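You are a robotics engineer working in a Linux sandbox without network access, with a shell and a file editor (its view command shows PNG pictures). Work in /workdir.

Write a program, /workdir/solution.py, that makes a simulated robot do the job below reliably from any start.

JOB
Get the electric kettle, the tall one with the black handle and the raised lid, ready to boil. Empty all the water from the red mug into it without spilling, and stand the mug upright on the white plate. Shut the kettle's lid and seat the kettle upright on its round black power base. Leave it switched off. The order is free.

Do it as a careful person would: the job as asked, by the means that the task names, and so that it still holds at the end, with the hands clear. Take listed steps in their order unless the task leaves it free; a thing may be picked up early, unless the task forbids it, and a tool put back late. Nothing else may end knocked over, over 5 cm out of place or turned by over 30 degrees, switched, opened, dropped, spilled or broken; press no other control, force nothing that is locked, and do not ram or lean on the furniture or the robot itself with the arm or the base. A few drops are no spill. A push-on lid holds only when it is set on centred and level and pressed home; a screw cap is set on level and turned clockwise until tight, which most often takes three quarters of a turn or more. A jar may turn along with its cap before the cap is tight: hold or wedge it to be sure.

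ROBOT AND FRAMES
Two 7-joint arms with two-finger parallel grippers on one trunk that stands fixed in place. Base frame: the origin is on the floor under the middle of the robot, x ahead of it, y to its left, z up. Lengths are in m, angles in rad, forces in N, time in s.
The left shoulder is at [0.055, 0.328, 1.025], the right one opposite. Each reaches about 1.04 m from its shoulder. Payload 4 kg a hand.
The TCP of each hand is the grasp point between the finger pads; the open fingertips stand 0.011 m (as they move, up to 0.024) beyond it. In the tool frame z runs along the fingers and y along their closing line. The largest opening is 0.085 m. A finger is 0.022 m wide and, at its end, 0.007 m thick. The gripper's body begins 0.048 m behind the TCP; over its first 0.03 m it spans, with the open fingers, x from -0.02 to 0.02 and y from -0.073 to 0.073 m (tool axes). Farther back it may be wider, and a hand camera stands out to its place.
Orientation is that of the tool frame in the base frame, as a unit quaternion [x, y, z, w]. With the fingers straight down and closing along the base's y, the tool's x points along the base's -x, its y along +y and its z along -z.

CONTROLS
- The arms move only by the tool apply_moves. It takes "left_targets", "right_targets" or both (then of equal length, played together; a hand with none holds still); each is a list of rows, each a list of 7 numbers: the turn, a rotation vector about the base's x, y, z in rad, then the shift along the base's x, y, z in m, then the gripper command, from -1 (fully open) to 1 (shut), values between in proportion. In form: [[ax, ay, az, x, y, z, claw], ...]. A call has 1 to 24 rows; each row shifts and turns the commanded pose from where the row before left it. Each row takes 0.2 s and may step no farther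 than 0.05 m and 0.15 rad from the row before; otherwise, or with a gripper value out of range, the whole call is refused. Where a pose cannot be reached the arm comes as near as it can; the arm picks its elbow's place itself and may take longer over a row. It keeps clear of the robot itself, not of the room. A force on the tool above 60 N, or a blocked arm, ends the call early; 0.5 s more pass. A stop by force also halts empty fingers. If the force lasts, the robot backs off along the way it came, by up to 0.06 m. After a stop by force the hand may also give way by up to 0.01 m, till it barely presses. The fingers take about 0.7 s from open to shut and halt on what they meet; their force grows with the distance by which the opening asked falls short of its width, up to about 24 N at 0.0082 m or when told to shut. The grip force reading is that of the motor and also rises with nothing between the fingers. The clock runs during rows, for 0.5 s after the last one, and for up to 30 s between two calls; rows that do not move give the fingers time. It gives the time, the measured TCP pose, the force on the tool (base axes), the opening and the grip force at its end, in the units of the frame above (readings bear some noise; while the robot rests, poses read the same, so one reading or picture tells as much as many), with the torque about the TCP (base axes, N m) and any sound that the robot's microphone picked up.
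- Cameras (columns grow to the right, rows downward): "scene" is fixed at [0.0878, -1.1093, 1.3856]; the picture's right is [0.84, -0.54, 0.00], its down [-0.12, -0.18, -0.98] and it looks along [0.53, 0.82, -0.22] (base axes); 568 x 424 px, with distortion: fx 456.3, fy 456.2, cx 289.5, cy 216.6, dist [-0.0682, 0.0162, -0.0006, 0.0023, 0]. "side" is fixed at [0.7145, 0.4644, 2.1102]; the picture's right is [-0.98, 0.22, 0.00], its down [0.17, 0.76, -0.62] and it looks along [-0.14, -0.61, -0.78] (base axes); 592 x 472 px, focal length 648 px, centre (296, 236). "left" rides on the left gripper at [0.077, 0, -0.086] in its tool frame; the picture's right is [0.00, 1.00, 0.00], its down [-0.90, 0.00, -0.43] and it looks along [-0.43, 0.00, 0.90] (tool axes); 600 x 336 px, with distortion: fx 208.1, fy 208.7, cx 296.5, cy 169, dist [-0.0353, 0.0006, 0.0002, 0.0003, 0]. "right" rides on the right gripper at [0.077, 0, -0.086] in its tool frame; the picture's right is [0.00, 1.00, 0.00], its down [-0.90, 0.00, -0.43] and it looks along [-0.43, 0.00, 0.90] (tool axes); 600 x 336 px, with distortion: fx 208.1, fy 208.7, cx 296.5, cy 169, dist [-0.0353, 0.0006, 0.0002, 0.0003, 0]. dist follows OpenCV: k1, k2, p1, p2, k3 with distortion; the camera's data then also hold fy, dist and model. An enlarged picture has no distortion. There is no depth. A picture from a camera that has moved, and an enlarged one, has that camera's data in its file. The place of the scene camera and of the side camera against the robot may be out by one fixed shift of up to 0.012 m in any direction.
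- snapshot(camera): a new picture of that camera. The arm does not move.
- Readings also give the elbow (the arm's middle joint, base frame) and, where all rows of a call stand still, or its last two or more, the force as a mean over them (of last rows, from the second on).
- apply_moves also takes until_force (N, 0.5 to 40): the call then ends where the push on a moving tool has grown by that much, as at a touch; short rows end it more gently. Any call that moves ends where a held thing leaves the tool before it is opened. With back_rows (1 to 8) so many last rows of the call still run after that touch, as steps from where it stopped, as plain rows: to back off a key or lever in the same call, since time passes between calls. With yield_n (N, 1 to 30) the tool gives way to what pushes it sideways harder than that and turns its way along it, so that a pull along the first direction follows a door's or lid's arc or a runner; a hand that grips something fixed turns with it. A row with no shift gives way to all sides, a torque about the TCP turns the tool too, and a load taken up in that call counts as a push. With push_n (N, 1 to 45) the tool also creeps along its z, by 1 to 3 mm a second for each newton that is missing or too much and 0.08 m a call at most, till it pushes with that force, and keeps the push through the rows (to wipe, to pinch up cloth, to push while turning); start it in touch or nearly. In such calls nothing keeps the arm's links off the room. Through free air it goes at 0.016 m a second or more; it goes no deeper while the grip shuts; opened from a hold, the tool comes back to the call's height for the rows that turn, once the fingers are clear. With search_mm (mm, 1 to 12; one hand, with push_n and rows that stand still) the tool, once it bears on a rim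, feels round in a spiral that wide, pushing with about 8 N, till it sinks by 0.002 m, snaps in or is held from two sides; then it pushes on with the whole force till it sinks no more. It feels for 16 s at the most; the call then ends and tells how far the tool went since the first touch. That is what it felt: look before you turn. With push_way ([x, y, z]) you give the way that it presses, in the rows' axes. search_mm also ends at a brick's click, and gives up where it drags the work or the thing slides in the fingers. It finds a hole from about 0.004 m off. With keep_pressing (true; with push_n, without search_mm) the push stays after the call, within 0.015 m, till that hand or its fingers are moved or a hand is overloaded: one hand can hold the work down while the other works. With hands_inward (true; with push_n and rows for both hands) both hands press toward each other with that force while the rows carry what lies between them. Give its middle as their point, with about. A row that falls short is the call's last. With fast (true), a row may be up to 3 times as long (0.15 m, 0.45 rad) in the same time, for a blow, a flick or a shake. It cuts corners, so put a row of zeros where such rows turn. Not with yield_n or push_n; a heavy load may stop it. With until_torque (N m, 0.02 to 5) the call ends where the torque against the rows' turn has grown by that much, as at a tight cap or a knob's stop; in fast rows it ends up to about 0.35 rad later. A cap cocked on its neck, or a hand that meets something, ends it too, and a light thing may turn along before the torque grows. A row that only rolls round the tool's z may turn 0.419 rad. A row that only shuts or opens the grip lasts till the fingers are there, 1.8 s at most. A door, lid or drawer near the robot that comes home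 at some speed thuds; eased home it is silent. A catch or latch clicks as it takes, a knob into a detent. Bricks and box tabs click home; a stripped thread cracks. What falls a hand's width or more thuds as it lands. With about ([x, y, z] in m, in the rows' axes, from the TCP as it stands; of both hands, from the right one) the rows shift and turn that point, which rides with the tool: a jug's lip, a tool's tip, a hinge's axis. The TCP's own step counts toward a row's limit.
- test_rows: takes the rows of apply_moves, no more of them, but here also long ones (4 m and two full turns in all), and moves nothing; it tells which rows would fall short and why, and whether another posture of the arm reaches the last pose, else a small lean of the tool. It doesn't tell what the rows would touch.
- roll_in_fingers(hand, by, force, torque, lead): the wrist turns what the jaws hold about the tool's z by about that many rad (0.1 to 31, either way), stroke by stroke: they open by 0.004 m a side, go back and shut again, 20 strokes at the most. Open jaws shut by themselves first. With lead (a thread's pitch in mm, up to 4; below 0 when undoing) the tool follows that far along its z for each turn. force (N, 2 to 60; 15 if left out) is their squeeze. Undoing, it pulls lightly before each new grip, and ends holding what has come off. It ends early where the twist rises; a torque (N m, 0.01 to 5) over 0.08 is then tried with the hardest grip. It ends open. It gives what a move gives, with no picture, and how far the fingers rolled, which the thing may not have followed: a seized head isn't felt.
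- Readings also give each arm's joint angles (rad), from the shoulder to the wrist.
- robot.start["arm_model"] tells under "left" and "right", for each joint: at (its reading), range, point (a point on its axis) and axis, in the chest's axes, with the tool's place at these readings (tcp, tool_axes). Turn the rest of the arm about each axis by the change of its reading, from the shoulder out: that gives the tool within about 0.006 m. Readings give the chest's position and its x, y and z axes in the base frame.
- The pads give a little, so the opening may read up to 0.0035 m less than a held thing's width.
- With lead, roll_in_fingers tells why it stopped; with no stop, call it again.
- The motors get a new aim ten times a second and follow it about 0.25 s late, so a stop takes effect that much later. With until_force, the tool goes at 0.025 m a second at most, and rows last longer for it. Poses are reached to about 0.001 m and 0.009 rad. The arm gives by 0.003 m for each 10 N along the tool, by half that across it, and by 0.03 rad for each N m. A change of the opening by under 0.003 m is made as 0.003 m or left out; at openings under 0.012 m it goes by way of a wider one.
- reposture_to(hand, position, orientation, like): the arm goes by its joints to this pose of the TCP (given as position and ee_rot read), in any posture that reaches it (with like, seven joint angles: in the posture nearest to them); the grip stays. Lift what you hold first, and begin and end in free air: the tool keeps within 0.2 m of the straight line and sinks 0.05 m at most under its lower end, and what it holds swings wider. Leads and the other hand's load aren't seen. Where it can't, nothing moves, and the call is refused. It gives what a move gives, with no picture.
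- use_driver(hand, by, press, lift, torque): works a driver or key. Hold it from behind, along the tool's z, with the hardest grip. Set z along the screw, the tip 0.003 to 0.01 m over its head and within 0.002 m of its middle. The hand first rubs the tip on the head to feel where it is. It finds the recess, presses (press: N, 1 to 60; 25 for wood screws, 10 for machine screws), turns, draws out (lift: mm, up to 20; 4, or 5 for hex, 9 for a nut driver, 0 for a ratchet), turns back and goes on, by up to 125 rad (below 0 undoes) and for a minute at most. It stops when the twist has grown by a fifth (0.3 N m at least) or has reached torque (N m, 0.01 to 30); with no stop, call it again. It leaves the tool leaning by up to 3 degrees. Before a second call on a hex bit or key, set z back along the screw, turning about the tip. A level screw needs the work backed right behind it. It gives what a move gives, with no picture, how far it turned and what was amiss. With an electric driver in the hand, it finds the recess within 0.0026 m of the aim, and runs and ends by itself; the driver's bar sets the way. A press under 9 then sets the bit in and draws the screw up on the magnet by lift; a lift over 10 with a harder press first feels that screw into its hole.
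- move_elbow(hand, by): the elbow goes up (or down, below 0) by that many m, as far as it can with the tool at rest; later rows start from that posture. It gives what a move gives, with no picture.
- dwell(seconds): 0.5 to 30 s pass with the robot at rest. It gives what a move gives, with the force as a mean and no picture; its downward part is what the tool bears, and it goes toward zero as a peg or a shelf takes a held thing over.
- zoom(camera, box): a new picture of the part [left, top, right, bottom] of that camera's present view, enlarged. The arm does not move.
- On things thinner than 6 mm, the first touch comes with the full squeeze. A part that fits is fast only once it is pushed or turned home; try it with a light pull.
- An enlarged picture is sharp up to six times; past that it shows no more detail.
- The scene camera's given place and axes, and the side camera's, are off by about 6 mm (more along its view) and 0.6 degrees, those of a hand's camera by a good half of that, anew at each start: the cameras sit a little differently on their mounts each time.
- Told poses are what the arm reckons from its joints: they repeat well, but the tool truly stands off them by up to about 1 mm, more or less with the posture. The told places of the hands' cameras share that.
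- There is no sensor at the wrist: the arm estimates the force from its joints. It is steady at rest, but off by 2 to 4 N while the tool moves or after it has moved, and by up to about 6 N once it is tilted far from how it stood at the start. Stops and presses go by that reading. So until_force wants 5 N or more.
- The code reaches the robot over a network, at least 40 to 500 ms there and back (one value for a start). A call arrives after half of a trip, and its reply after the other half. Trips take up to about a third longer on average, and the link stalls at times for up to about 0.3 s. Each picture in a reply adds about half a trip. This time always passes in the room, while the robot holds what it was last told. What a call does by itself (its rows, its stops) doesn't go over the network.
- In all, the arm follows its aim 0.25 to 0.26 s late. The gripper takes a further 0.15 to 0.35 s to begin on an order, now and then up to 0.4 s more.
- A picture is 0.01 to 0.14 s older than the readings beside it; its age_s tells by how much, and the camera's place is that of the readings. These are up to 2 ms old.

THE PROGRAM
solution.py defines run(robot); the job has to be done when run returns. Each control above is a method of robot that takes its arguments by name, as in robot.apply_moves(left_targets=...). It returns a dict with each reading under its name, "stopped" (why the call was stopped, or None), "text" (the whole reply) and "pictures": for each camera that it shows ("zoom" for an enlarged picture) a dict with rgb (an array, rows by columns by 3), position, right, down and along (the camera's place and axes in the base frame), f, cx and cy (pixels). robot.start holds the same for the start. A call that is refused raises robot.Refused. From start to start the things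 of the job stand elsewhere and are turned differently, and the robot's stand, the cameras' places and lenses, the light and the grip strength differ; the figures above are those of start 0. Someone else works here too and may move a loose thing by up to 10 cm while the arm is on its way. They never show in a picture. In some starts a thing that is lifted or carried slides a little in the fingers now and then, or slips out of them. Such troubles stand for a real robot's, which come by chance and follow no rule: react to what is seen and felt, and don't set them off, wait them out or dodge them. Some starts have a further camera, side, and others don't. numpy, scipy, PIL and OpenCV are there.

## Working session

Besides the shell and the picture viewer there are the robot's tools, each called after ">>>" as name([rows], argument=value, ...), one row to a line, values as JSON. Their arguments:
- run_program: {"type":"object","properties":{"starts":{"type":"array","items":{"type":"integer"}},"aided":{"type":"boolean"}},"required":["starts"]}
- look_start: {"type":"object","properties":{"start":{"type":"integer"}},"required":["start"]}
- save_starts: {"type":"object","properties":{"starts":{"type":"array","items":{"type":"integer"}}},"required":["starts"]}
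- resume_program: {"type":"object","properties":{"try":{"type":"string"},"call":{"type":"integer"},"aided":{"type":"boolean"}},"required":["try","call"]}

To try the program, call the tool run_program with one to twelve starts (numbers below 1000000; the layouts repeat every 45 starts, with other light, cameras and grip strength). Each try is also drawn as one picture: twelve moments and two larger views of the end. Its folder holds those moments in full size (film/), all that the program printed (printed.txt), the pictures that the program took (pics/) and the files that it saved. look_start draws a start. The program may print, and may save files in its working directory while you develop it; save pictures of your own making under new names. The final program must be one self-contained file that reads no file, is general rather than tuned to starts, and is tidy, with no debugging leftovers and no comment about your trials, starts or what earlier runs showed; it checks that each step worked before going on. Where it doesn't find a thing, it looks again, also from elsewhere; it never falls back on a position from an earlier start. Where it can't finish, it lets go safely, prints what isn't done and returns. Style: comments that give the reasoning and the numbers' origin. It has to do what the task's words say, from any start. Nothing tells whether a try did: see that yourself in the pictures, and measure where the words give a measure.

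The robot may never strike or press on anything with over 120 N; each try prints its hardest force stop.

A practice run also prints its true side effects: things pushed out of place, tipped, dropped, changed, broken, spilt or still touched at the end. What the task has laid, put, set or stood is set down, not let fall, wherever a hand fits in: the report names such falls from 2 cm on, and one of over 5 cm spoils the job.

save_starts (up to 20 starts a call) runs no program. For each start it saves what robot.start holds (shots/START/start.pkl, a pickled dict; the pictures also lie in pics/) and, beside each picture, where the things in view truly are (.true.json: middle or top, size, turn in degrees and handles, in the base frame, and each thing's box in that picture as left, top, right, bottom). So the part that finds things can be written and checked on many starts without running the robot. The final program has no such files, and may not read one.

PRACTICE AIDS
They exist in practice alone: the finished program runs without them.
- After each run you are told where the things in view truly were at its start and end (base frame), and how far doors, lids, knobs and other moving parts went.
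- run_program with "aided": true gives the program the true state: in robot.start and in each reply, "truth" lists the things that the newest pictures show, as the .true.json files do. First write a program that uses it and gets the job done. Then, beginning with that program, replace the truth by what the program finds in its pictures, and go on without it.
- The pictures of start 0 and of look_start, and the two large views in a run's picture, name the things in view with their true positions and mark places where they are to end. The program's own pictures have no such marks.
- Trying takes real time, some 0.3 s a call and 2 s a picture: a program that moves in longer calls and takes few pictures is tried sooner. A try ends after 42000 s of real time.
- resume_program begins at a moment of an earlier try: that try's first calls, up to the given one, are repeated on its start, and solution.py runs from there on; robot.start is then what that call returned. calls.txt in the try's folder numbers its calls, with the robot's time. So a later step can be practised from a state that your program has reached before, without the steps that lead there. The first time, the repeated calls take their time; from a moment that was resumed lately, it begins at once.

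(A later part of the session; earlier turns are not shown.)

```bash
cd /workdir && cat src/h_handling.py src/i_job.py
```

```text
# ---------------------------------------------------------------- handling things

class Retry(Exception):
    """Something was not as expected; the step begins anew after a fresh look."""


class Changed(Retry):
    """The plan was not at fault: a thing has moved or slid."""


# Two rounds of looking: for each stop, the lookouts that the hands go to.
ROUNDS = [[{"right": 0, "left": 0}, {"right": 1}, {"right": 2, "left": 0}],
          [{"right": 3, "left": 1}, {"right": 4, "left": 2}, {"right": 1, "left": 0}]]
EASY, HARD = 1.5, 10  # a plan that costs less is not worth turning anything for; one that costs more, worth many turns


class Handling:
    """Moves that check themselves: getting about, taking, carrying and setting down."""

    def __init__(self, robot):
        self.arms = self.right, self.left = Arm(robot, "right"), Arm(robot, "left")
        self.things = self.mug, self.kettle, self.plate, self.base = Mug(), Kettle(), Plate(), Base()
        self.planner = Planner(self.arms, self.things)
        self.eyes = Eyes(robot, self.arms, self.things)
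        self.missing = list(self.things)
        self.grip = self.gap = None  # the tool in the frame of the thing last taken, and the opening before
        self.trail = []  # the tool's poses since then

    # Looking

    def find(self):
        """Looks for the missing things from one lookout after another."""
        for stops in ROUNDS:
            self.eyes.hunt(self.missing)
            for stop in stops:
                arms = [arm for arm in self.arms[::-1] if arm.side in stop]
                for arm in arms:
                    if not arm.load:
                        self.post(arm, stop[arm.side])
                self.eyes.glance([self.eyes.hands[arm] for arm in arms])
            if len(self.missing) == len(self.things):
                self.eyes.calibrate()
            self.missing = [thing for thing in self.missing if not self.eyes.identify(thing)]
            if not self.missing:
                return
        raise Failed(f"the {self.missing[0].name} was not found")

    def see(self, *things, spin=False):
        for thing in things:
            if not self.eyes.look(thing, spin):
                self.missing.append(thing)
                raise Retry(f"the {thing.name} is not to be seen")

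    def check_unmoved(self, planned, shift):
        for thing, before in planned.items():
            if not alike(before, thing.pose, shift, 12 * DEG):
                raise Changed(f"the {thing.name} has moved")

    def watch(self, arm):
        """Sees how the load hangs, if need be from elsewhere; one that cannot be seen is put down."""
        load, other = arm.load, self.other(arm)
        seen = self.eyes.look(load) or self.post(other, 1) and self.eyes.look(load)
        self.post(other)
        if not seen:
            self.put_back(arm)
            raise Retry(f"the {load.name} is not seen in the hand")

    # Getting about

    def other(self, arm):
        return self.left if arm is self.right else self.right

    def travel(self, arm, goal, angles=None):
        """From one high pose to another: straight if that ends in the posture wanted, else by the joints."""
        path = line(arm.pose, goal, 12)
        postures, slack = arm.chain.follow(arm.angles[None], path[None])
        high = arm.chain.links(postures[0])[:, 4, 2].min() > 1.13
        direct = slack[0] > 0.1 and high and (angles is None or np.abs(postures[0, -1] - angles).max() < 0.3)
        if direct and arm.can_follow(path) and not arm.move(goal, step=0.04, turn=0.13) and arm.at(goal):
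            return True
        if angles is None:
            angles = arm.chain.easiest(goal)
        if arm.reposture(angles, goal):
            return True
        for way in ([goal], [raised(arm, aimed(arm.chain.shoulder + [0.4, 0, 0], 0, 50 * DEG)), goal]):
            path = route([arm.pose, *way], [8] * len(way))[1:]
            if arm.can_follow(path) and not arm.move(path):
                arm.reposture(angles, goal)
                return arm.at(goal)
        return False

    def post(self, arm, number=0):
        goal = LOOKOUTS[arm.side][number]
        return arm.at(goal) or self.travel(arm, goal)

    def go(self, arm, path, **options):
        """Moves along a path. A load bends the arm a little, so the end need only be near."""
        stopped = arm.move(path, **options)
        if stopped or not alike(arm.pose, np.reshape(path, (-1, 4, 4))[-1], 0.025 if arm.load else 0.008, 0.15):
            raise Retry(stopped or "the arm fell short")

    def begin(self, plans):
        """Takes the arm down the first leg of the best plan that the robot itself can follow."""
        planned = {thing: thing.pose for thing in (self.mug, self.kettle)}
        for plan in plans[:8]:
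            arm = plan.arm
            self.post(self.other(arm))
            if self.travel(arm, plan.paths[0][0], plan.angles) and arm.can_follow(np.concatenate(plan.paths)):
                arm.set_gap(plan.gap)
                for thing in planned:
                    self.eyes.look(thing)
                self.check_unmoved(planned, 0.012)
                self.go(arm, plan.paths[0])
                return plan
        raise Retry("no way found for the arm")

    def confirmed(self, plans):
        """The best plan from the arm's present posture that the robot itself can follow."""
        return next((plan for plan in plans[:12] if plan.arm.can_follow(np.concatenate(plan.paths))), None)

    def withdraw(self, arm):
        """Takes an empty hand out from between the things and up."""
        if origin(arm.pose)[2] < HIGH - 0.02:
            plan = self.confirmed(self.planner.exits(arm))
            clear = plan.paths[0][-1] if plan else backed(arm.pose, BACK)
            arm.move(clear, step=0.012)
            arm.move(raised(arm, clear))

    # Taking and setting down

    def take(self, plans, grasps):
        """Goes in for a grasp in stages, following small shifts of the thing, and shuts the fingers."""
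        thing, planned = grasps.thing, grasps.thing.pose
        plan = self.begin(plans)
        arm, self.grip, self.gap = plan.arm, inverse(planned) @ plan.paths[1][-1], grasps.gap
        for short, options in ((0.045, {"step": 0.012}), (0, {"step": 0.005, "until_force": 9})):
            self.see(thing, spin=short > 0)
            self.check_unmoved({thing: planned}, 0.015)
            self.go(arm, backed(thing.pose @ self.grip, short), **options)
        arm.set_gap(0)
        if abs(arm.gap - grasps.width) > 0.007:
            arm.set_gap(grasps.gap)
            raise Retry(f"the fingers missed the {thing.name}")
        arm.load, arm.hold, self.trail = thing, inverse(arm.pose) @ thing.pose, []
        return plan

    def carry(self, arm, frames, step=0.015, turn=0.06):
        """Takes the load through these poses, and looks at it."""
        self.go(arm, frames @ inverse(arm.hold), step=step, turn=turn)
        self.watch(arm)

    def lift(self, arm):
        """Raises the load a little at a time, since it sags as it takes its weight, till it hangs free."""
        thing = arm.load
        floor = thing.bottom(thing.pose)
        for _ in range(5):
            self.carry(arm, thing.at_height(thing.carried(thing.pose), floor + thing.RISE), step=0.005)
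            if thing.bottom(thing.pose) > floor + thing.RISE / 2 and alike(thing.pose, thing.carried(thing.pose), 1, 0.07):
                return
        raise Retry(f"the {thing.name} does not hang free")

    def convey(self, arm, uses, target):
        """Takes the load through the first three legs of a carry; gives its poses for the fourth."""
        plan = self.confirmed(self.planner.go_on(arm, uses))
        if not plan:
            self.put_back(arm)
            raise Retry("no way found to carry it on")
        load, hold, aim = arm.load, arm.hold, target.pose
        for path in plan.paths[:3]:
            self.trail.append(arm.pose)
            self.carry(arm, path @ hold)
            if target in self.things:
                self.see(target)
            self.check_unmoved({target: aim}, 0.01)
            if not alike(hold, arm.hold, 0.012, 8 * DEG):
                raise Changed(f"the {load.name} has slid in the fingers")
        return target.pose @ inverse(aim) @ plan.paths[3] @ hold

    def lower(self, arm, path):
        """Follows a path down till the load stands; says whether it does."""
        weight, hanging = arm.load.WEIGHT, arm.force[2]
        stopped = arm.move(path, step=0.003, until_force=weight + 4)
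        for _ in range(5):  # after such a stop the hand gives way, and so takes up part of the weight again
            if stopped and arm.force[2] < hanging + weight - 5:
                arm.move(shifted(arm.pose, -0.003 * UP))
        return bool(stopped) or arm.force[2] > hanging + max(weight - 5, 4)

    def set_down(self, arm, seat):
        """Lands the load's lowest point, lets the load tip level about it, and opens once it stands."""
        thing = arm.load
        rest = seat @ standing([0, 0, 0], yaw_of(thing.pose))
        arm.move(shifted(thing.landing(thing.carried(thing.pose), rest), 0.015 * UP) @ inverse(arm.hold), step=0.006)
        self.watch(arm)
        landed = thing.landing(thing.pose, rest) @ inverse(arm.hold)
        level = shifted(landed, origin(rest @ inverse(arm.hold)) - origin(landed))
        # The arm springs back by up to 1 mm for each N that it is relieved of.
        if not self.lower(arm, [shifted(landed, 0.005 * UP), landed, level, shifted(level, -0.035 * UP)]):
            raise Retry(f"the {thing.name} met nothing to stand on")
        self.release(arm)

    def release(self, arm):
        """Opens, centres the fingers on what they held, so that they do not hook it, and goes away."""
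        thing, arm.load = arm.load, None
        arm.set_gap(self.gap)
        if self.eyes.look(thing, spin=True) and alike(arm.pose, thing.pose @ self.grip, 0.04, 0.6):
            arm.move(thing.pose @ self.grip, step=0.005, turn=0.05, until_force=8)
        self.withdraw(arm)

    def put_back(self, arm):
        """Takes the load back the way it came, sets it down there and lets go."""
        if arm.gap > 0.004:
            if self.trail:
                arm.move(shifted(np.array(self.trail[::-1]), 0.01 * UP), step=0.015, turn=0.06)
            self.lower(arm, shifted(arm.pose, (COUNTER - 0.04 - arm.load.bottom(arm.load.pose)) * UP))
        self.release(arm)

    def recover(self):
        """Brings the hands into a state from which a step can begin."""
        for arm in self.arms:
            load = arm.load
            # Fingers that have shut have lost their load, unless its handle still hangs on them.
            if load and arm.gap < 0.004 and not (self.eyes.look(load) and load.bottom(load.pose) > COUNTER + 0.025):
                self.release(arm)
            if not arm.load:
                self.withdraw(arm)

    # Turning vessels to where the arm can work with them

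    def grasps_to_turn(self, thing):
        return self.planner.by_body() if thing is self.mug else self.planner.by_handle(thing, thing.GRIP_TO_TURN)

    def swivel_plans(self, thing, yaw):
        """Plans for either arm that turn a thing on the spot a good deal nearer to a yaw."""
        grasps = self.grasps_to_turn(thing)
        uses = self.planner.swivels(grasps, yaw)
        return sorted((plan for arm in self.arms for plan in self.planner.fetch(arm, grasps, uses)),
                      key=lambda plan: plan.cost) if uses else []

    def swivel(self, thing, plans):
        before = thing.pose
        plan = self.take(plans, self.grasps_to_turn(thing))
        arm = plan.arm
        arm.move(thing.pose @ inverse(before) @ plan.paths[2], step=0.012, turn=0.07)
        self.release(arm)
        self.see(thing)

    def cost_if_turned(self, planning, poses):
        before = {thing: thing.pose for thing in poses}
        for thing in poses:
            thing.pose = poses[thing]
        plans = planning()
        for thing in poses:
            thing.pose = before[thing]
        return plans[0].cost if plans else np.inf

    def turn_options(self, thing, yaws, hopeful):
        """The swivels toward each yaw, with the pose that they leave, or that more of them might."""
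        for yaw in np.array(yaws) * DEG:
            plans = self.swivel_plans(thing, yaw)
            if plans:
                reached = plans[0].paths[2][-1] @ inverse(plans[0].paths[1][-1]) @ thing.pose
                yield thing, thing.pose @ standing([0, 0, 0], yaw - yaw_of(thing.pose)) if hopeful else reached, plans

    def arranged(self, planning, aims):
        """The plans for a step, after turning vessels toward some of their aims if that is worth it."""
        plans = planning()
        for _ in range(5):
            least, chosen = plans[0].cost if plans else np.inf, None
            if least < EASY:
                break
            options = [[None, *self.turn_options(thing, yaws, least > HARD)] for thing, yaws in aims.items()]
            mixes = [[turn for turn in mix if turn] for mix in product(*options)][1:]
            efforts = [sum(1 + found[0].cost / 2 for _, _, found in mix) for mix in mixes]
            for effort, mix in sorted(zip(efforts, mixes), key=lambda pair: pair[0]):
                if effort < least - 0.3:
                    cost = effort + self.cost_if_turned(planning, {thing: frame for thing, frame, _ in mix})
                    least, chosen = min((least, chosen), (cost, mix), key=lambda pair: pair[0])
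            if not chosen:
                break
            thing, _, found = chosen[0]
            self.swivel(thing, found)
            plans = planning()
        return plans

    def pick_up(self, thing, uses, aims):
        """Has the right hand hold a vessel in a way that lets it go on; it may do so already."""
        if self.right.load is not thing:
            self.see(*self.things, spin=True)
            grasps, sag = self.planner.by_handle(thing, thing.GRIP), thing.sagged()
            self.take(self.arranged(lambda: self.planner.fetch(self.right, grasps, uses, sag), aims), grasps)
            self.lift(self.right)


# ---------------------------------------------------------------- the job

class Job(Handling):
    """The four steps. Each can be begun anew at any point, and ends with a check of its result."""

    def __init__(self, robot):
        super().__init__(robot)
        self.placed = set()  # the vessels that have been seen to stand well

    def deliver(self, thing, dish, aims, done):
        if self.right.load or not done():
            uses = self.planner.deliveries(thing, dish)
            self.pick_up(thing, uses, {thing: aims})
            self.convey(self.right, uses, dish)
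            self.set_down(self.right, dish.seat())
            if not done():
                raise Retry(f"the {thing.name} does not stand well on the {dish.name}")

    def mug_in_reach(self):
        """The hand needs about 0.05 m beside the kettle to get at a mug behind it."""
        self.see(self.mug, self.kettle)
        sight = np.array([self.right.chain.shoulder * [1, 1, 0] + COUNTER * UP, self.mug.place])
        return to_polyline(self.kettle.place, sight) > Kettle.RADIUS + 0.045

    def empty_mug(self):
        arm, mug = self.right, self.mug
        if arm.load is not mug:  # between two things that stand on it, the worktop is sure to go on
            beside_plate = self.plate.place + 0.23 * unit((self.kettle.place - self.plate.place) * [1, 1, 0])
            self.deliver(self.kettle, Spot(beside_plate), [110, -70], self.mug_in_reach)
        # With its handle at these yaws the mug suits the right hand, and the raised lid is out of the way.
        self.pick_up(mug, self.planner.pours, {self.kettle: [110, 60, 160, -30], mug: [-50, 180]})
        tilting = self.convey(arm, self.planner.pours, self.kettle)
        way_back = [*tilting[-2::-1], mug.pose, mug.carried(mug.pose)]
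        try:
            # One brisk move: water that runs slowly clings to the mug's wall and drips off its foot.
            self.carry(arm, tilting, step=0.05, turn=0.08)
            if tilt_of(mug.pose) < POUR - 4 * DEG:  # the mug has sagged in the fingers
                self.carry(arm, tilting[-1])
            arm.rest(1.5)
            if tilt_of(mug.pose) < POUR - 8 * DEG:
                raise Retry("the mug was not tipped far enough")
        finally:
            if arm.load:
                arm.move([frame @ inverse(arm.hold) for frame in way_back if tilt_of(frame) <= tilt_of(mug.pose)],
                         step=0.02, turn=0.09)

    def stands_on(self, thing, dish, offset):
        """Whether a vessel stands level with its dish and this near to its place on it."""
        self.see(thing, dish)
        on_seat = inverse(dish.seat()) @ thing.pose
        # With a foot on the base's rim the kettle leans by 3 degrees; a base that lies on its cord may rock.
        tilt = 2.5 * DEG if dish is self.base and tilt_of(dish.pose) < 1.5 * DEG else 9 * DEG
        slack = 1.5 if thing in self.placed else 1  # so that noise does not undo an earlier verdict
        if norm(origin(on_seat)[:2]) < slack * offset and tilt_of(on_seat) < slack * tilt:
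            self.placed.add(thing)
            return True
        return False

    def mug_placed(self):
        return self.stands_on(self.mug, self.plate, 0.03)

    def kettle_seated(self):
        return self.stands_on(self.kettle, self.base, 0.008)

    def place_mug(self):
        self.deliver(self.mug, self.plate, [-50, 180], self.mug_placed)

    def seat_kettle(self):
        self.deliver(self.kettle, self.base, [140, -70], self.kettle_seated)

    def reach_lid(self, moves):
        """Brings shut fingers to the start of a move at the lid; gives the arm and the legs that remain."""
        def planning():
            plans = moves(self.right)
            if not plans or plans[0].cost > EASY:
                plans = sorted(plans + moves(self.left), key=lambda plan: plan.cost)
            return plans

        plans = self.arranged(planning, {self.kettle: [110, 180, -90]})
        planned = self.kettle.pose
        plan = self.begin(plans)
        self.see(self.kettle)
        self.check_unmoved({self.kettle: planned}, 0.012)
        return plan.arm, [shifted(path, self.kettle.place - origin(planned)) for path in plan.paths[1:]]

    def shut_lid(self):
        self.see(self.kettle, self.mug)
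        if self.kettle.lid:
            arm, (push, away) = self.reach_lid(self.planner.nudges)
            self.go(arm, push, step=0.008)
            self.go(arm, away)
            if self.eyes.lid_raised():
                raise Retry("the lid stayed up")
        arm, (down, away) = self.reach_lid(self.planner.presses)
        arm.heard, strokes = "", 0
        touched = arm.move([down[0], shifted(down[-1], -0.012 * UP)], step=0.004, until_force=6)
        # Each stroke adds about 4 N. The stiffest catch takes 40 N; one that is home already stays silent.
        while touched and "click" not in arm.heard and arm.force[2] < 45 and strokes < 14:
            arm.play([[0, 0, 0, 0, 0, -0.004, arm.claw]])
            strokes += 1
        latched = "click" in arm.heard or arm.force[2] >= 45
        arm.move(shifted(arm.pose, (0.01 + 0.004 * strokes) * UP), step=0.01)
        arm.move(away)
        if not latched:
            self.kettle.lid = Kettle.RAISED  # a nudge does no harm if it is down after all
            raise Retry("the lid did not latch")

    def attempt(self, step):
        self.planner.whim = 0
        for _ in range(12):
            try:
                if self.missing:
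                    self.find()
                return step()
            except Retry as trouble:
                reason = str(trouble)
                self.planner.whim += 0 if isinstance(trouble, Changed) else 0.4
                self.recover()
        raise Failed(reason)

    def work(self, open_steps):
        """Does the steps, striking each from the list; then sees that all still holds with the hands clear."""
        for arm in self.arms:
            arm.move(raised(arm, arm.pose), step=0.04)
        while open_steps:
            self.attempt(open_steps[0])
            del open_steps[0]
        for step in (self.place_mug, self.seat_kettle):
            open_steps.append(step)
            self.post(self.right)
            self.attempt(step)
            open_steps.clear()


def run(robot):
    job = Job(robot)
    open_steps = [job.empty_mug, job.place_mug, job.shut_lid, job.seat_kettle]
    try:
        job.work(open_steps)
        print("Done: mug emptied and on the plate, lid shut, kettle on its base.")
    except (Failed, robot.Refused) as reason:
        print(f"Not done: {', '.join(step.__name__.replace('_', ' ') for step in open_steps)} ({reason}).")
        for arm in job.arms:
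            if arm.load:
                job.put_back(arm)
```

```bash
cd /workdir && cat src/e_camera.py src/f_fit.py src/g_eyes.py
```

```text
# ---------------------------------------------------------------- the cameras

class View:
    """One picture, with the camera's told pose and the spheres that cover the arms at that time."""

    def __init__(self, camera, picture, blockers):
        self.camera, self.blockers = camera, blockers
        axes = np.transpose([picture[axis] for axis in ("right", "down", "along")])
        self.told = pose(picture["position"], Rotation.from_matrix(axes).as_rotvec())
        self.focal = np.array([picture["f"], picture.get("fy", picture["f"])])
        self.centre = np.array([picture["cx"], picture["cy"]])
        self.distortion = picture.get("dist", np.zeros(5))
        self.rgb = np.asarray(picture["rgb"], np.float32)
        self.size = np.array(self.rgb.shape[1::-1])

    @property
    def pose(self):
        return self.told @ pose(self.camera.error[:3], self.camera.error[3:])

    def project(self, points, frame=None):
        """Pixels of points in the base frame; points behind the camera land far outside."""
        frame = self.pose if frame is None else frame
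        local = (points - origin(frame)) @ frame[:3, :3]
        x, y = np.moveaxis(np.clip(local[..., :2] / np.maximum(local[..., 2:], 1e-6), -2.2, 2.2), -1, 0)
        k1, k2, p1, p2, k3 = self.distortion
        r2 = x * x + y * y
        gain = 1 + r2 * (k1 + r2 * (k2 + r2 * k3))
        bent = [x * gain + 2 * p1 * x * y + p2 * (r2 + 2 * x * x), y * gain + p1 * (r2 + 2 * y * y) + 2 * p2 * x * y]
        return self.centre + self.focal * np.stack(bent, -1)

    def contains(self, pixels, margin=2):
        return ((pixels > margin) & (pixels < self.size - 1 - margin)).all(-1)

    def colours(self, points):
        """The picture's colours at a table of points."""
        pixels = self.project(points).astype(np.float32)
        return cv2.remap(self.rgb, pixels, None, cv2.INTER_LINEAR, borderMode=cv2.BORDER_REPLICATE)


def unblocked(points, eye, blockers):
    """Which points the eye sees past the spheres; those that hold the eye itself do not count."""
    centres, radii = blockers[:, :3] - eye, blockers[:, 3]
    rays = unit(points - eye)
    along = np.clip(rays @ centres.T, 0, norm(points - eye)[:, None])
    hit = norm(centres) ** 2 - 2 * along * (rays @ centres.T) + along ** 2 < (radii + 0.002) ** 2
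    return ~(hit & (norm(centres) > radii + 0.01)).any(1)


class Camera:
    """A camera on a hand or in the room, with the error of its told pose as far as that is known."""

    def __init__(self, robot, name, arms):
        self.robot, self.name, self.arms = robot, name, arms
        self.arm = next((arm for arm in arms if arm.side == name), None)
        self.error = np.zeros(6)  # a shift and a turn, in its own axes
        # The spreads of that error are those that the robot's description gives.
        self.spread = np.array([2, 2, 4, 5, 5, 5] if self.arm else [9, 9, 12, 10, 10, 10]) / 1000
        self.trusted = self.arm is not None
        self.first = View(self, robot.start["pictures"][name], np.zeros((0, 4)))
        self.mount = inverse(self.arm.pose) @ self.first.told if self.arm else self.first.told

    @property
    def pose(self):
        told = self.arm.pose @ self.mount if self.arm else self.mount
        return told @ pose(self.error[:3], self.error[3:])

    def blockers(self):
        return np.vstack([arm.hull() for arm in self.arms])

    def wide(self):
        return View(self, self.robot.snapshot(camera=self.name)["pictures"][self.name], self.blockers())

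    def close_up(self, points, margin):
        """An enlarged picture of these points and of a margin round them."""
        frame, size = self.pose, self.first.size
        pixels = self.first.project(points, frame)
        margin = margin * self.first.focal / norm(points - origin(frame)).min()
        low, high = np.maximum(pixels.min(0) - margin, 0), np.minimum(pixels.max(0) + margin, size)
        half = size / 2 * np.clip(((high - low) / size).max(), 1 / 6, 1)  # past six times it shows no more
        middle = np.clip((low + high) / 2, half, size - half)
        box = np.rint(np.r_[middle - half, middle + half]).astype(int).tolist()
        return View(self, self.robot.zoom(camera=self.name, box=box)["pictures"]["zoom"], self.blockers())


# ---------------------------------------------------------------- fitting shapes to pictures

DEPTHS = np.cumsum(np.linspace(0.003, 0.014, 32))  # where a ray is probed, out to 0.27 m
SLOTS = np.arange(-24, 25)  # the places at which a picture is read across an edge


def visible_edges(thing, things, eye, blockers):
    """A thing's edges that show from a place: points, the way across them in the picture, cues."""
    rows = placed(thing.edges(apply(inverse(thing.pose), eye[None])[0]), thing.pose)
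    rows = rows[unblocked(rows[:, :3], eye, blockers)]
    points, rays = rows[:, :3], unit(eye - rows[:, :3])
    across = np.cross(rows[:, 3:6], rays)
    end_on = norm(across) < 0.3
    across = unit(across) * np.sign(np.einsum("ij,ij->i", across, rows[:, 6:9]))[:, None]
    probes = rays[:, None] * np.minimum(DEPTHS, norm(eye - points)[:, None])[..., None]
    sunk = np.minimum(thing.distance(points), 0) - 0.0012  # the solid is a little fuller than the thing
    shown = ~end_on & (thing.distance(points[:, None] + probes).min(1) > sunk)
    outline = shown & (rows[:, 10] > 0)
    beside = (points + 0.003 * across)[outline, None] + rays[outline, None] * np.r_[DEPTHS[:18], -DEPTHS[:18]][:, None]
    shown[outline] = thing.distance(beside).min(1) > 0
    for other in things:
        if other is not thing and other.pose is not None:
            nearest = np.einsum("ij,ij->i", other.middle - points, rays)[:, None]
            near = shown & (norm(points + nearest * rays - other.middle) < other.REACH)
            depths = np.clip(nearest + np.linspace(-1, 1, 48) * other.REACH, 0.01, norm(eye - points)[:, None])
            shown[near] = other.distance(points[near, None] + rays[near, None] * depths[near, :, None]).min(1) > 0.001
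    return points[shown], across[shown], rows[shown, 9].astype(int)


class Scan:
    """How strongly a picture shows an edge at each distance across each expected edge of a thing."""

    def __init__(self, view, thing, things, reach):
        self.view, self.thing = view, thing
        eye = origin(view.pose)
        points, across, cues = visible_edges(thing, things, eye, view.blockers)
        inside = view.contains(view.project(points), 4)
        self.points, self.across, self.cues = points[inside], across[inside], cues[inside]
        self.pixel = norm(view.project(self.points + 0.001 * self.across) - view.project(self.points)) ** -1 * 0.001
        self.step = np.maximum(0.6 * self.pixel, reach / 20)
        self.strength = np.zeros((len(self.points), len(SLOTS) - 2))
        if len(self.points):
            ladder = self.points[:, None] + (self.across * self.step[:, None])[:, None] * SLOTS[:, None]
            # Three readings side by side average out the worktop's speckle.
            along = 0.0015 * unit(np.cross(self.across, eye - self.points))[:, None]
            colours = sum(view.colours(ladder + side * along) for side in (-1, 0, 1)) / 3
            change = colours[:, 2:] - colours[:, :-2]
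            change /= 25 + cv2.blur(colours.mean(2), (17, 1))[:, 1:-1, None]
            signed = np.einsum("nsc,nc->ns", change, CUES[self.cues])
            self.strength = np.where((self.cues == ANY)[:, None], norm(change) / 2, np.maximum(signed, 0))

    def slopes(self, pivot):
        """How far each edge moves across itself with a shift, and a turn about the pivot."""
        return np.hstack([self.across, np.cross(self.points - pivot, self.across)])

    def peaks(self, reach):
        """For each edge the likeliest offset, and how clearly (0 to 1) an edge shows there."""
        left, middle, right = self.strength[:, :-2], self.strength[:, 1:-1], self.strength[:, 2:]
        offsets = SLOTS[2:-2] * self.step[:, None]
        clear = np.where((middle >= left) & (middle > right), middle ** 2 / (middle ** 2 + 0.1 ** 2), 0)
        merit = np.sqrt(middle) * clear * np.exp(-0.5 * (offsets / (reach + self.pixel[:, None])) ** 2)
        best = np.arange(len(merit)), merit.argmax(1)
        vertex = (right - left)[best] / (4 * middle - 2 * left - 2 * right + 1e-9)[best]
        return offsets[best] + np.clip(vertex, -0.5, 0.5) * self.step, clear[best]


def twisted(frame, pivot, twist):
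    return shifted(turned(frame, pivot, twist[3:]), twist[:3])


def search(sightings, things, pivot, spread, tries=1000):
    """The twist, within about the given spreads, that lays most edges on seen ones, and its score."""
    reach = min(2 * (spread[:3].max() + 0.07 * spread[3:].max()), 0.035)
    scans = [Scan(view, thing, things, reach) for view, thing in sightings]
    slopes = np.vstack([scan.slopes(pivot) / scan.step[:, None] for scan in scans]).astype(np.float32)
    if len(slopes) < 10:
        return np.zeros(6), 0
    strength = np.vstack([scan.strength for scan in scans])
    votes = strength ** 2 / (strength ** 2 + 0.15 ** 2)
    votes = np.pad(votes - votes.mean(1, keepdims=True), ((0, 0), (1, 1)))
    random, best = np.random.default_rng(0), np.zeros((1, 6))
    for size, blur in ((1, 2.0), (0.4, 1.4), (0.2, 1.0), (0.1, 0.7)):
        table = cv2.GaussianBlur(votes, (13, 1), blur)
        twists = best[random.integers(len(best), size=tries)] + size * spread * random.standard_normal((tries, 6))
        twists[:len(best)] = best
        slots = np.clip(twists.astype(np.float32) @ slopes.T + 0.5 - SLOTS[0], 0, len(SLOTS) - 1).astype(int)
        scores = table[np.arange(len(table)), slots].mean(1) - 0.002 * norm(twists / spread) ** 2
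        best = twists[np.argsort(-scores)[:12]]
    return best[0], scores.max() * len(table)


def refine(sightings, things, priors, cameras=(), reaches=(0.004, 0.002, 0.001, 0.001)):
    """Moves things, and the given cameras, till the edges match in all sightings (view, thing).

    priors holds for each thing to be moved where it is expected, a pivot, and the spreads of a
    twist about it. Returns each sighting's scan with its edges' agreement (0 to 1), and each
    thing's remaining uncertainty.
    """
    slots = {item: slice(6 * i, 6 * i + 6) for i, item in enumerate([*priors, *cameras])}
    spreads = np.concatenate([prior.spread for prior in priors.values()] + [camera.spread for camera in cameras])
    for reach in reaches:
        state = np.concatenate([prior.twist_to(thing.pose) for thing, prior in priors.items()]
                               + [camera.error for camera in cameras])
        scans = [Scan(view, thing, things, 2 * reach) for view, thing in sightings]
        slopes = [np.zeros((len(scan.points), len(spreads))) for scan in scans]
        for scan, table in zip(scans, slopes):
            if scan.thing in slots:
                table[:, slots[scan.thing]] = scan.slopes(priors[scan.thing].pivot)
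            if scan.view.camera in slots:
                frame = scan.view.pose
                table[:, slots[scan.view.camera]] = -scan.slopes(origin(frame)) @ np.kron(np.eye(2), frame[:3, :3])
        slopes, pixel = np.vstack(slopes), np.concatenate([scan.pixel for scan in scans])
        offsets, clear = np.hstack([scan.peaks(reach) for scan in scans])
        # Neighbouring edges share their errors, so each counts as if it were four times as rough.
        noise, step = 0.0003 + 0.5 * pixel, np.zeros(len(spreads))
        for tolerance in (reach, reach / 2, reach / 2):
            agreement = clear / (1 + ((offsets - slopes @ step) / (tolerance + pixel)) ** 2) ** 2
            weighted = slopes.T * agreement / (4 * noise) ** 2
            information = weighted @ slopes + np.diag(spreads ** -2.0)
            step = np.linalg.solve(information, weighted @ offsets - state / spreads ** 2)
        for thing, prior in priors.items():
            thing.pose = twisted(thing.pose, prior.pivot, step[slots[thing]])
        for camera in cameras:
            camera.error = camera.error + step[slots[camera]]
    near = np.abs(offsets - slopes @ step) < 0.001 + pixel
    for scan, part in zip(scans, np.split(np.arange(len(near)), np.cumsum([len(scan.points) for scan in scans]))):
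        scan.agreement, scan.residual = (clear * near)[part], (offsets - slopes @ step)[part]
    doubt = np.sqrt(np.diag(np.linalg.inv(information)))
    return scans, {thing: doubt[slots[thing]] for thing in priors}


class Prior(namedtuple("Prior", "pose pivot spread")):
    def twist_to(self, frame):
        moved = apply(frame @ inverse(self.pose), self.pivot[None])[0]
        return np.r_[moved - self.pivot, turn_between(self.pose, frame)]


# ---------------------------------------------------------------- finding the things

# The part of the worktop that is searched: all that the right hand can reach.
CELL = 0.003
GRID = np.stack(np.meshgrid(np.arange(0.25, 1.15, CELL), np.arange(-1.05, 0.45, CELL), COUNTER, indexing="ij"), -1)[:, :, 0]


def mark_votes(view, height, rings, colour):
    """For each place on the worktop, how well a thing's round top shows there, and how much of it could."""
    points = GRID + height * UP
    coarse = points[2::5, 2::5]
    free = unblocked(coarse.reshape(-1, 3), origin(view.pose), view.blockers).reshape(coarse.shape[:2])
    seen = view.contains(view.project(points)) & np.kron(free, np.ones((5, 5), bool))
    colours = view.colours(points)
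    grey = colours.mean(2)
    cells = int(1.4 * rings[0][0] / CELL)
    x, y = np.mgrid[-cells:cells + 1, -cells:cells + 1] * CELL
    radii, votes = np.hypot(x, y) + 1e-9, 0
    for radius, cue in rings:
        slopes = np.gradient(cv2.GaussianBlur(colours @ CUES[cue], (3, 3), 0.5)) / (12 + cv2.blur(grey, (7, 7)) / 2)
        slopes *= seen / (np.hypot(*slopes) + 0.1)
        band = np.exp(-0.5 * ((radii - radius) / 0.002) ** 2)
        band /= band.sum()
        votes = votes + sum(cv2.filter2D(slope, -1, band * way / radii) for slope, way in zip(slopes, (x, y)))
    # Light and dark count against the picture's own middle grey. The mug's red lies round its white inside.
    light = grey / np.median(view.rgb.mean(2)) - 1
    tint = {RED: 8 * (colours[..., 0] / (3 * grey + 10) - 0.47), WHITE: light, DARK: -2 * light}[colour]
    patch, gain = (radii < 1.4 * rings[0][0], 6) if colour == RED else (radii < 0.9 * rings[0][0], 1)
    fill = np.minimum(gain * cv2.filter2D(np.clip(tint, 0, 1) * seen, -1, patch / patch.sum()), 1)
    return cv2.dilate(votes * (0.15 + fill), np.ones((3, 3))), cv2.filter2D(seen.astype(float), -1, band)


def likely_places(votes):
    """The three places that the summed votes of some views favour, the likeliest first."""
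    score, places = votes[0] / (1 + votes[1]), []
    for _ in range(3):
        places.append(GRID[np.unravel_index(score.argmax(), score.shape)])
        score[norm(GRID - places[-1]) < 0.04] = -1
    return places


def spreads(across, up=1e-4, tilt=1e-4, yaw=1e-4):
    return np.array([across, across, up, tilt, tilt, yaw])


def agreement(scans):
    """The share of the expected edges that the pictures show, and how many were expected."""
    values = np.concatenate([scan.agreement for scan in scans] + [[]])
    return values.sum() / max(len(values), 1), len(values)


class Eyes:
    """Keeps the things' poses up to date."""

    SURE = 0.42  # a true fit finds over half of its edges, a false one under a third

    def __init__(self, robot, arms, things):
        self.arms, self.things = arms, things
        self.mug, self.kettle, self.plate, self.base = things
        self.cameras = [Camera(robot, name, arms) for name in robot.start["pictures"]]
        self.hands = {camera.arm: camera for camera in self.cameras if camera.arm}
        self.fingers = [(camera.first, Fingers(arm)) for arm, camera in self.hands.items()]
        refine(self.fingers, [], {}, list(self.hands.values()), (0.005, 0.003, 0.0015, 0.001))
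        self.votes, self.sightings = {}, {}

    def trusted(self):
        return [camera for camera in self.cameras if camera.trusted]

    def close_ups(self, thing, cameras, margin):
        """Enlarged pictures of a thing from those cameras that see enough of it."""
        sightings = []
        for camera in cameras:
            points = visible_edges(thing, self.things, origin(camera.pose), camera.blockers())[0]
            points = points[camera.first.contains(camera.first.project(points, camera.pose))]
            if len(points) >= 25:
                sightings.append((camera.close_up(points, margin), thing))
        return sightings

    def prior(self, thing):
        """How freely a standing thing may lie: the base may rest on its cord, a vessel on either dish."""
        yaw = 1e-4 if thing.HANDLE is None else 0.2
        propped = thing is self.base or thing is not self.plate and any(
            norm((thing.place - dish.place)[:2]) < dish.RADIUS + thing.RADIUS - 0.005 for dish in (self.plate, self.base))
        if propped:
            return Prior(thing.pose, thing.place, spreads(0.01, 0.005, 0.07, yaw))
        place = thing.place * [1, 1, 0] + COUNTER * UP
        return Prior(standing(place, yaw_of(thing.pose)), place, spreads(0.01, 0.0005, 0.003, yaw))

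    def shift(self, thing, sightings, pivot, spread, tries=1000):
        twist, score = search(sightings, self.things, pivot, spread, tries)
        thing.pose = twisted(thing.pose, pivot, twist)
        return score

    def spin(self, thing, sightings):
        """Tries the handle at every side; the present side is kept unless another is clearly better."""
        before, tried = thing.pose, []
        for turn in np.arange(18) * 20 * DEG:
            thing.pose = before @ standing([0, 0, 0], turn)
            score = self.shift(thing, sightings, thing.place, spreads(0.003, yaw=0.12), 100)
            tried.append((score + 8 * (turn == 0), thing.pose))
        thing.pose = max(tried, key=lambda pair: pair[0])[1]

    def settle(self, thing, sightings, spin=False):
        """Fits a standing thing that is within about 0.03 m of its pose; gives the share of its edges that show."""
        for _ in range(3):
            prior = self.prior(thing)
            thing.pose = prior.pose
            self.shift(thing, sightings, prior.pivot, np.minimum(prior.spread, spreads(0.008, 1, 1, 0.08)))
            if norm(thing.place - prior.pivot) < 0.006:
                break
        if spin and thing.HANDLE is not None:
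            self.spin(thing, sightings)
        share, count = agreement(refine(sightings, self.things, {thing: self.prior(thing)})[0])
        return share if count > 40 else 0

    def revisit(self, dish, sightings):
        """The same for a dish. A vessel may hide most of it, and a fit to the rest drifts easily;
        so it keeps its pose unless another one is clearly better.
        """
        before, fixed = dish.pose, Prior(dish.pose, dish.place, spreads(1e-4))
        kept = agreement(refine(sightings, self.things, {dish: fixed}, reaches=(0.001,))[0])[0] + 0.08
        under_kettle = self.kettle.pose @ pose(-Base.FLOOR * UP)
        if dish is self.base and norm(origin(under_kettle) - dish.place) < 0.018:
            dish.pose = under_kettle  # the kettle's weight may have rocked it
        moved = self.settle(dish, sightings)
        if moved < kept:
            dish.pose = before
        return max(kept, moved)

    def follow(self, arm, sightings):
        """Fits a held thing, which may have slid, or sagged about the grip; says whether it is there."""
        thing, grip, best = arm.load, origin(arm.pose), (0, None)
        expected = arm.pose @ arm.hold
        for sag, swivel in np.array([[0, 0], [12, 0], [24, 0], [-12, 0], [6, 22], [6, -22]]) * DEG:
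            thing.pose = turned(expected, grip, expected[:3, :3] @ [0, -sag, swivel])
            for spread in (spreads(0.004, 0.006, 0.08, 0.1), spreads(0.002, 0.002, 0.04, 0.04)):
                self.shift(thing, sightings, grip, spread)
            prior = Prior(expected, grip, spreads(0.004, 0.008, 0.15, 0.15))
            share, _ = agreement(refine(sightings, self.things, {thing: prior})[0])
            best = max(best, (share, thing.pose), key=lambda pair: pair[0])
            if share > self.SURE + 0.15:
                break
        thing.pose = best[1] if best[0] > self.SURE else expected
        arm.hold = inverse(arm.pose) @ thing.pose
        return best[0] > self.SURE

    def look(self, thing, spin=False):
        """Updates a thing's pose from where the cameras are; says whether the thing was seen."""
        sightings = self.close_ups(thing, self.trusted(), 0.035)
        for arm in self.arms:
            if arm.load is thing:
                return bool(sightings) and self.follow(arm, sightings)
        before = thing.pose
        if sightings:
            share = self.revisit(thing, sightings) if thing.HANDLE is None else self.settle(thing, sightings, spin)
            if share > self.SURE:
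                return True
        self.hunt([thing])
        self.glance(self.trusted())
        if self.identify(thing):
            return True
        thing.pose = before
        return False

    def clear_spot(self, sightings):
        """Where on the plate's flat floor the mug stands clear of anything dark, such as a cord."""
        x, y = np.mgrid[-24:25, -24:25] * CELL
        floor = np.stack([x, y, 0 * x], -1)
        shades = [view.colours(self.plate.place + floor + (Plate.FLOOR + 0.003) * UP).mean(2) for view, _ in sightings]
        dark = floor[np.median([shade / np.percentile(shade, 80) for shade in shades], 0) < 0.4]
        spots = floor[norm(floor) < 0.03]
        room = cdist(spots, dark).min(1, initial=Mug.FOOT + 0.006)
        return spots[np.argmax(room - 0.1 * norm(spots))]

    def lid_raised(self):
        """Looks whether the lid is up. Over half of its outline shows then; by chance, a third may."""
        kettle, others = self.kettle, [self.mug]
        kettle.lid = Kettle.RAISED
        scans = [Scan(view, RaisedLid(kettle), others, 0.004) for view, _ in self.close_ups(kettle, self.trusted(), 0.035)]
        shown = [value for scan in scans for offsets, clear in [scan.peaks(0.002)] for value in clear * (abs(offsets) < 0.003)]
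        if sum(shown) <= 0.46 * len(shown):
            kettle.lid = 0
        return kettle.lid > 0

    # A hunt gathers votes over several views, and close-ups of the favourite places.

    def hunt(self, things):
        self.votes = {thing: 0 for thing in things}
        self.sightings = {thing: [] for thing in things}

    def glance(self, cameras):
        for view in [camera.wide() for camera in cameras]:
            for thing in self.votes:
                self.votes[thing] = self.votes[thing] + np.array(mark_votes(view, *thing.MARK))
        for thing, votes in self.votes.items():
            thing.pose = standing(likely_places(votes)[0])
        for thing in self.votes:
            self.sightings[thing] += self.close_ups(thing, cameras, 0.06)

    def identify(self, thing):
        """Whether one of the favourite places holds the thing."""
        for rank, place in enumerate(likely_places(self.votes[thing])):
            thing.pose = standing(place)
            sightings = self.close_ups(thing, self.trusted(), 0.06) if rank else self.sightings[thing]
            if sightings:
                self.shift(thing, sightings, place, spreads(0.012))
                if self.settle(thing, sightings, spin=True) > self.SURE:
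                    if thing is self.plate:
                        thing.spot = self.clear_spot(sightings)
                    return True
        return False

    def calibrate(self):
        """Moves cameras and things till all views agree; then takes in the room's cameras too."""
        for thing, sightings in self.sightings.items():
            self.shift(thing, sightings, thing.place, spreads(0.012))
            if thing is self.kettle:
                self.spin(thing, sightings)
        sightings = sum(self.sightings.values(), self.fingers)
        refine(sightings, self.things, {thing: self.prior(thing) for thing in self.things},
               list(self.hands.values()), (0.006, 0.004, 0.002, 0.001, 0.001))
        for camera in self.cameras:
            if not camera.arm:
                self.enlist(camera)

    def enlist(self, camera):
        """Finds a room camera's error from the things, whose poses the hands' cameras have given."""
        sightings = [pair for thing in self.things for pair in self.close_ups(thing, [camera], 0.06)]
        if len(sightings) < 3:
            return
        pivot = np.mean([thing.place for thing in self.things], 0)
        twist, _ = search(sightings, self.things, pivot, np.array([0.013] * 3 + [0.008] * 3), 2000)
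        seen_from = inverse(camera.mount) @ inverse(twisted(np.eye(4), pivot, twist)) @ camera.pose
        camera.error = np.r_[origin(seen_from), turn_between(np.eye(4), seen_from)]
        scans, _ = refine(sightings, self.things, {}, [camera], (0.004, 0.002, 0.001, 0.001))
        camera.trusted = agreement(scans)[0] > self.SURE
        for view, thing in sightings if camera.trusted else []:
            self.sightings[thing].append((view, thing))
```

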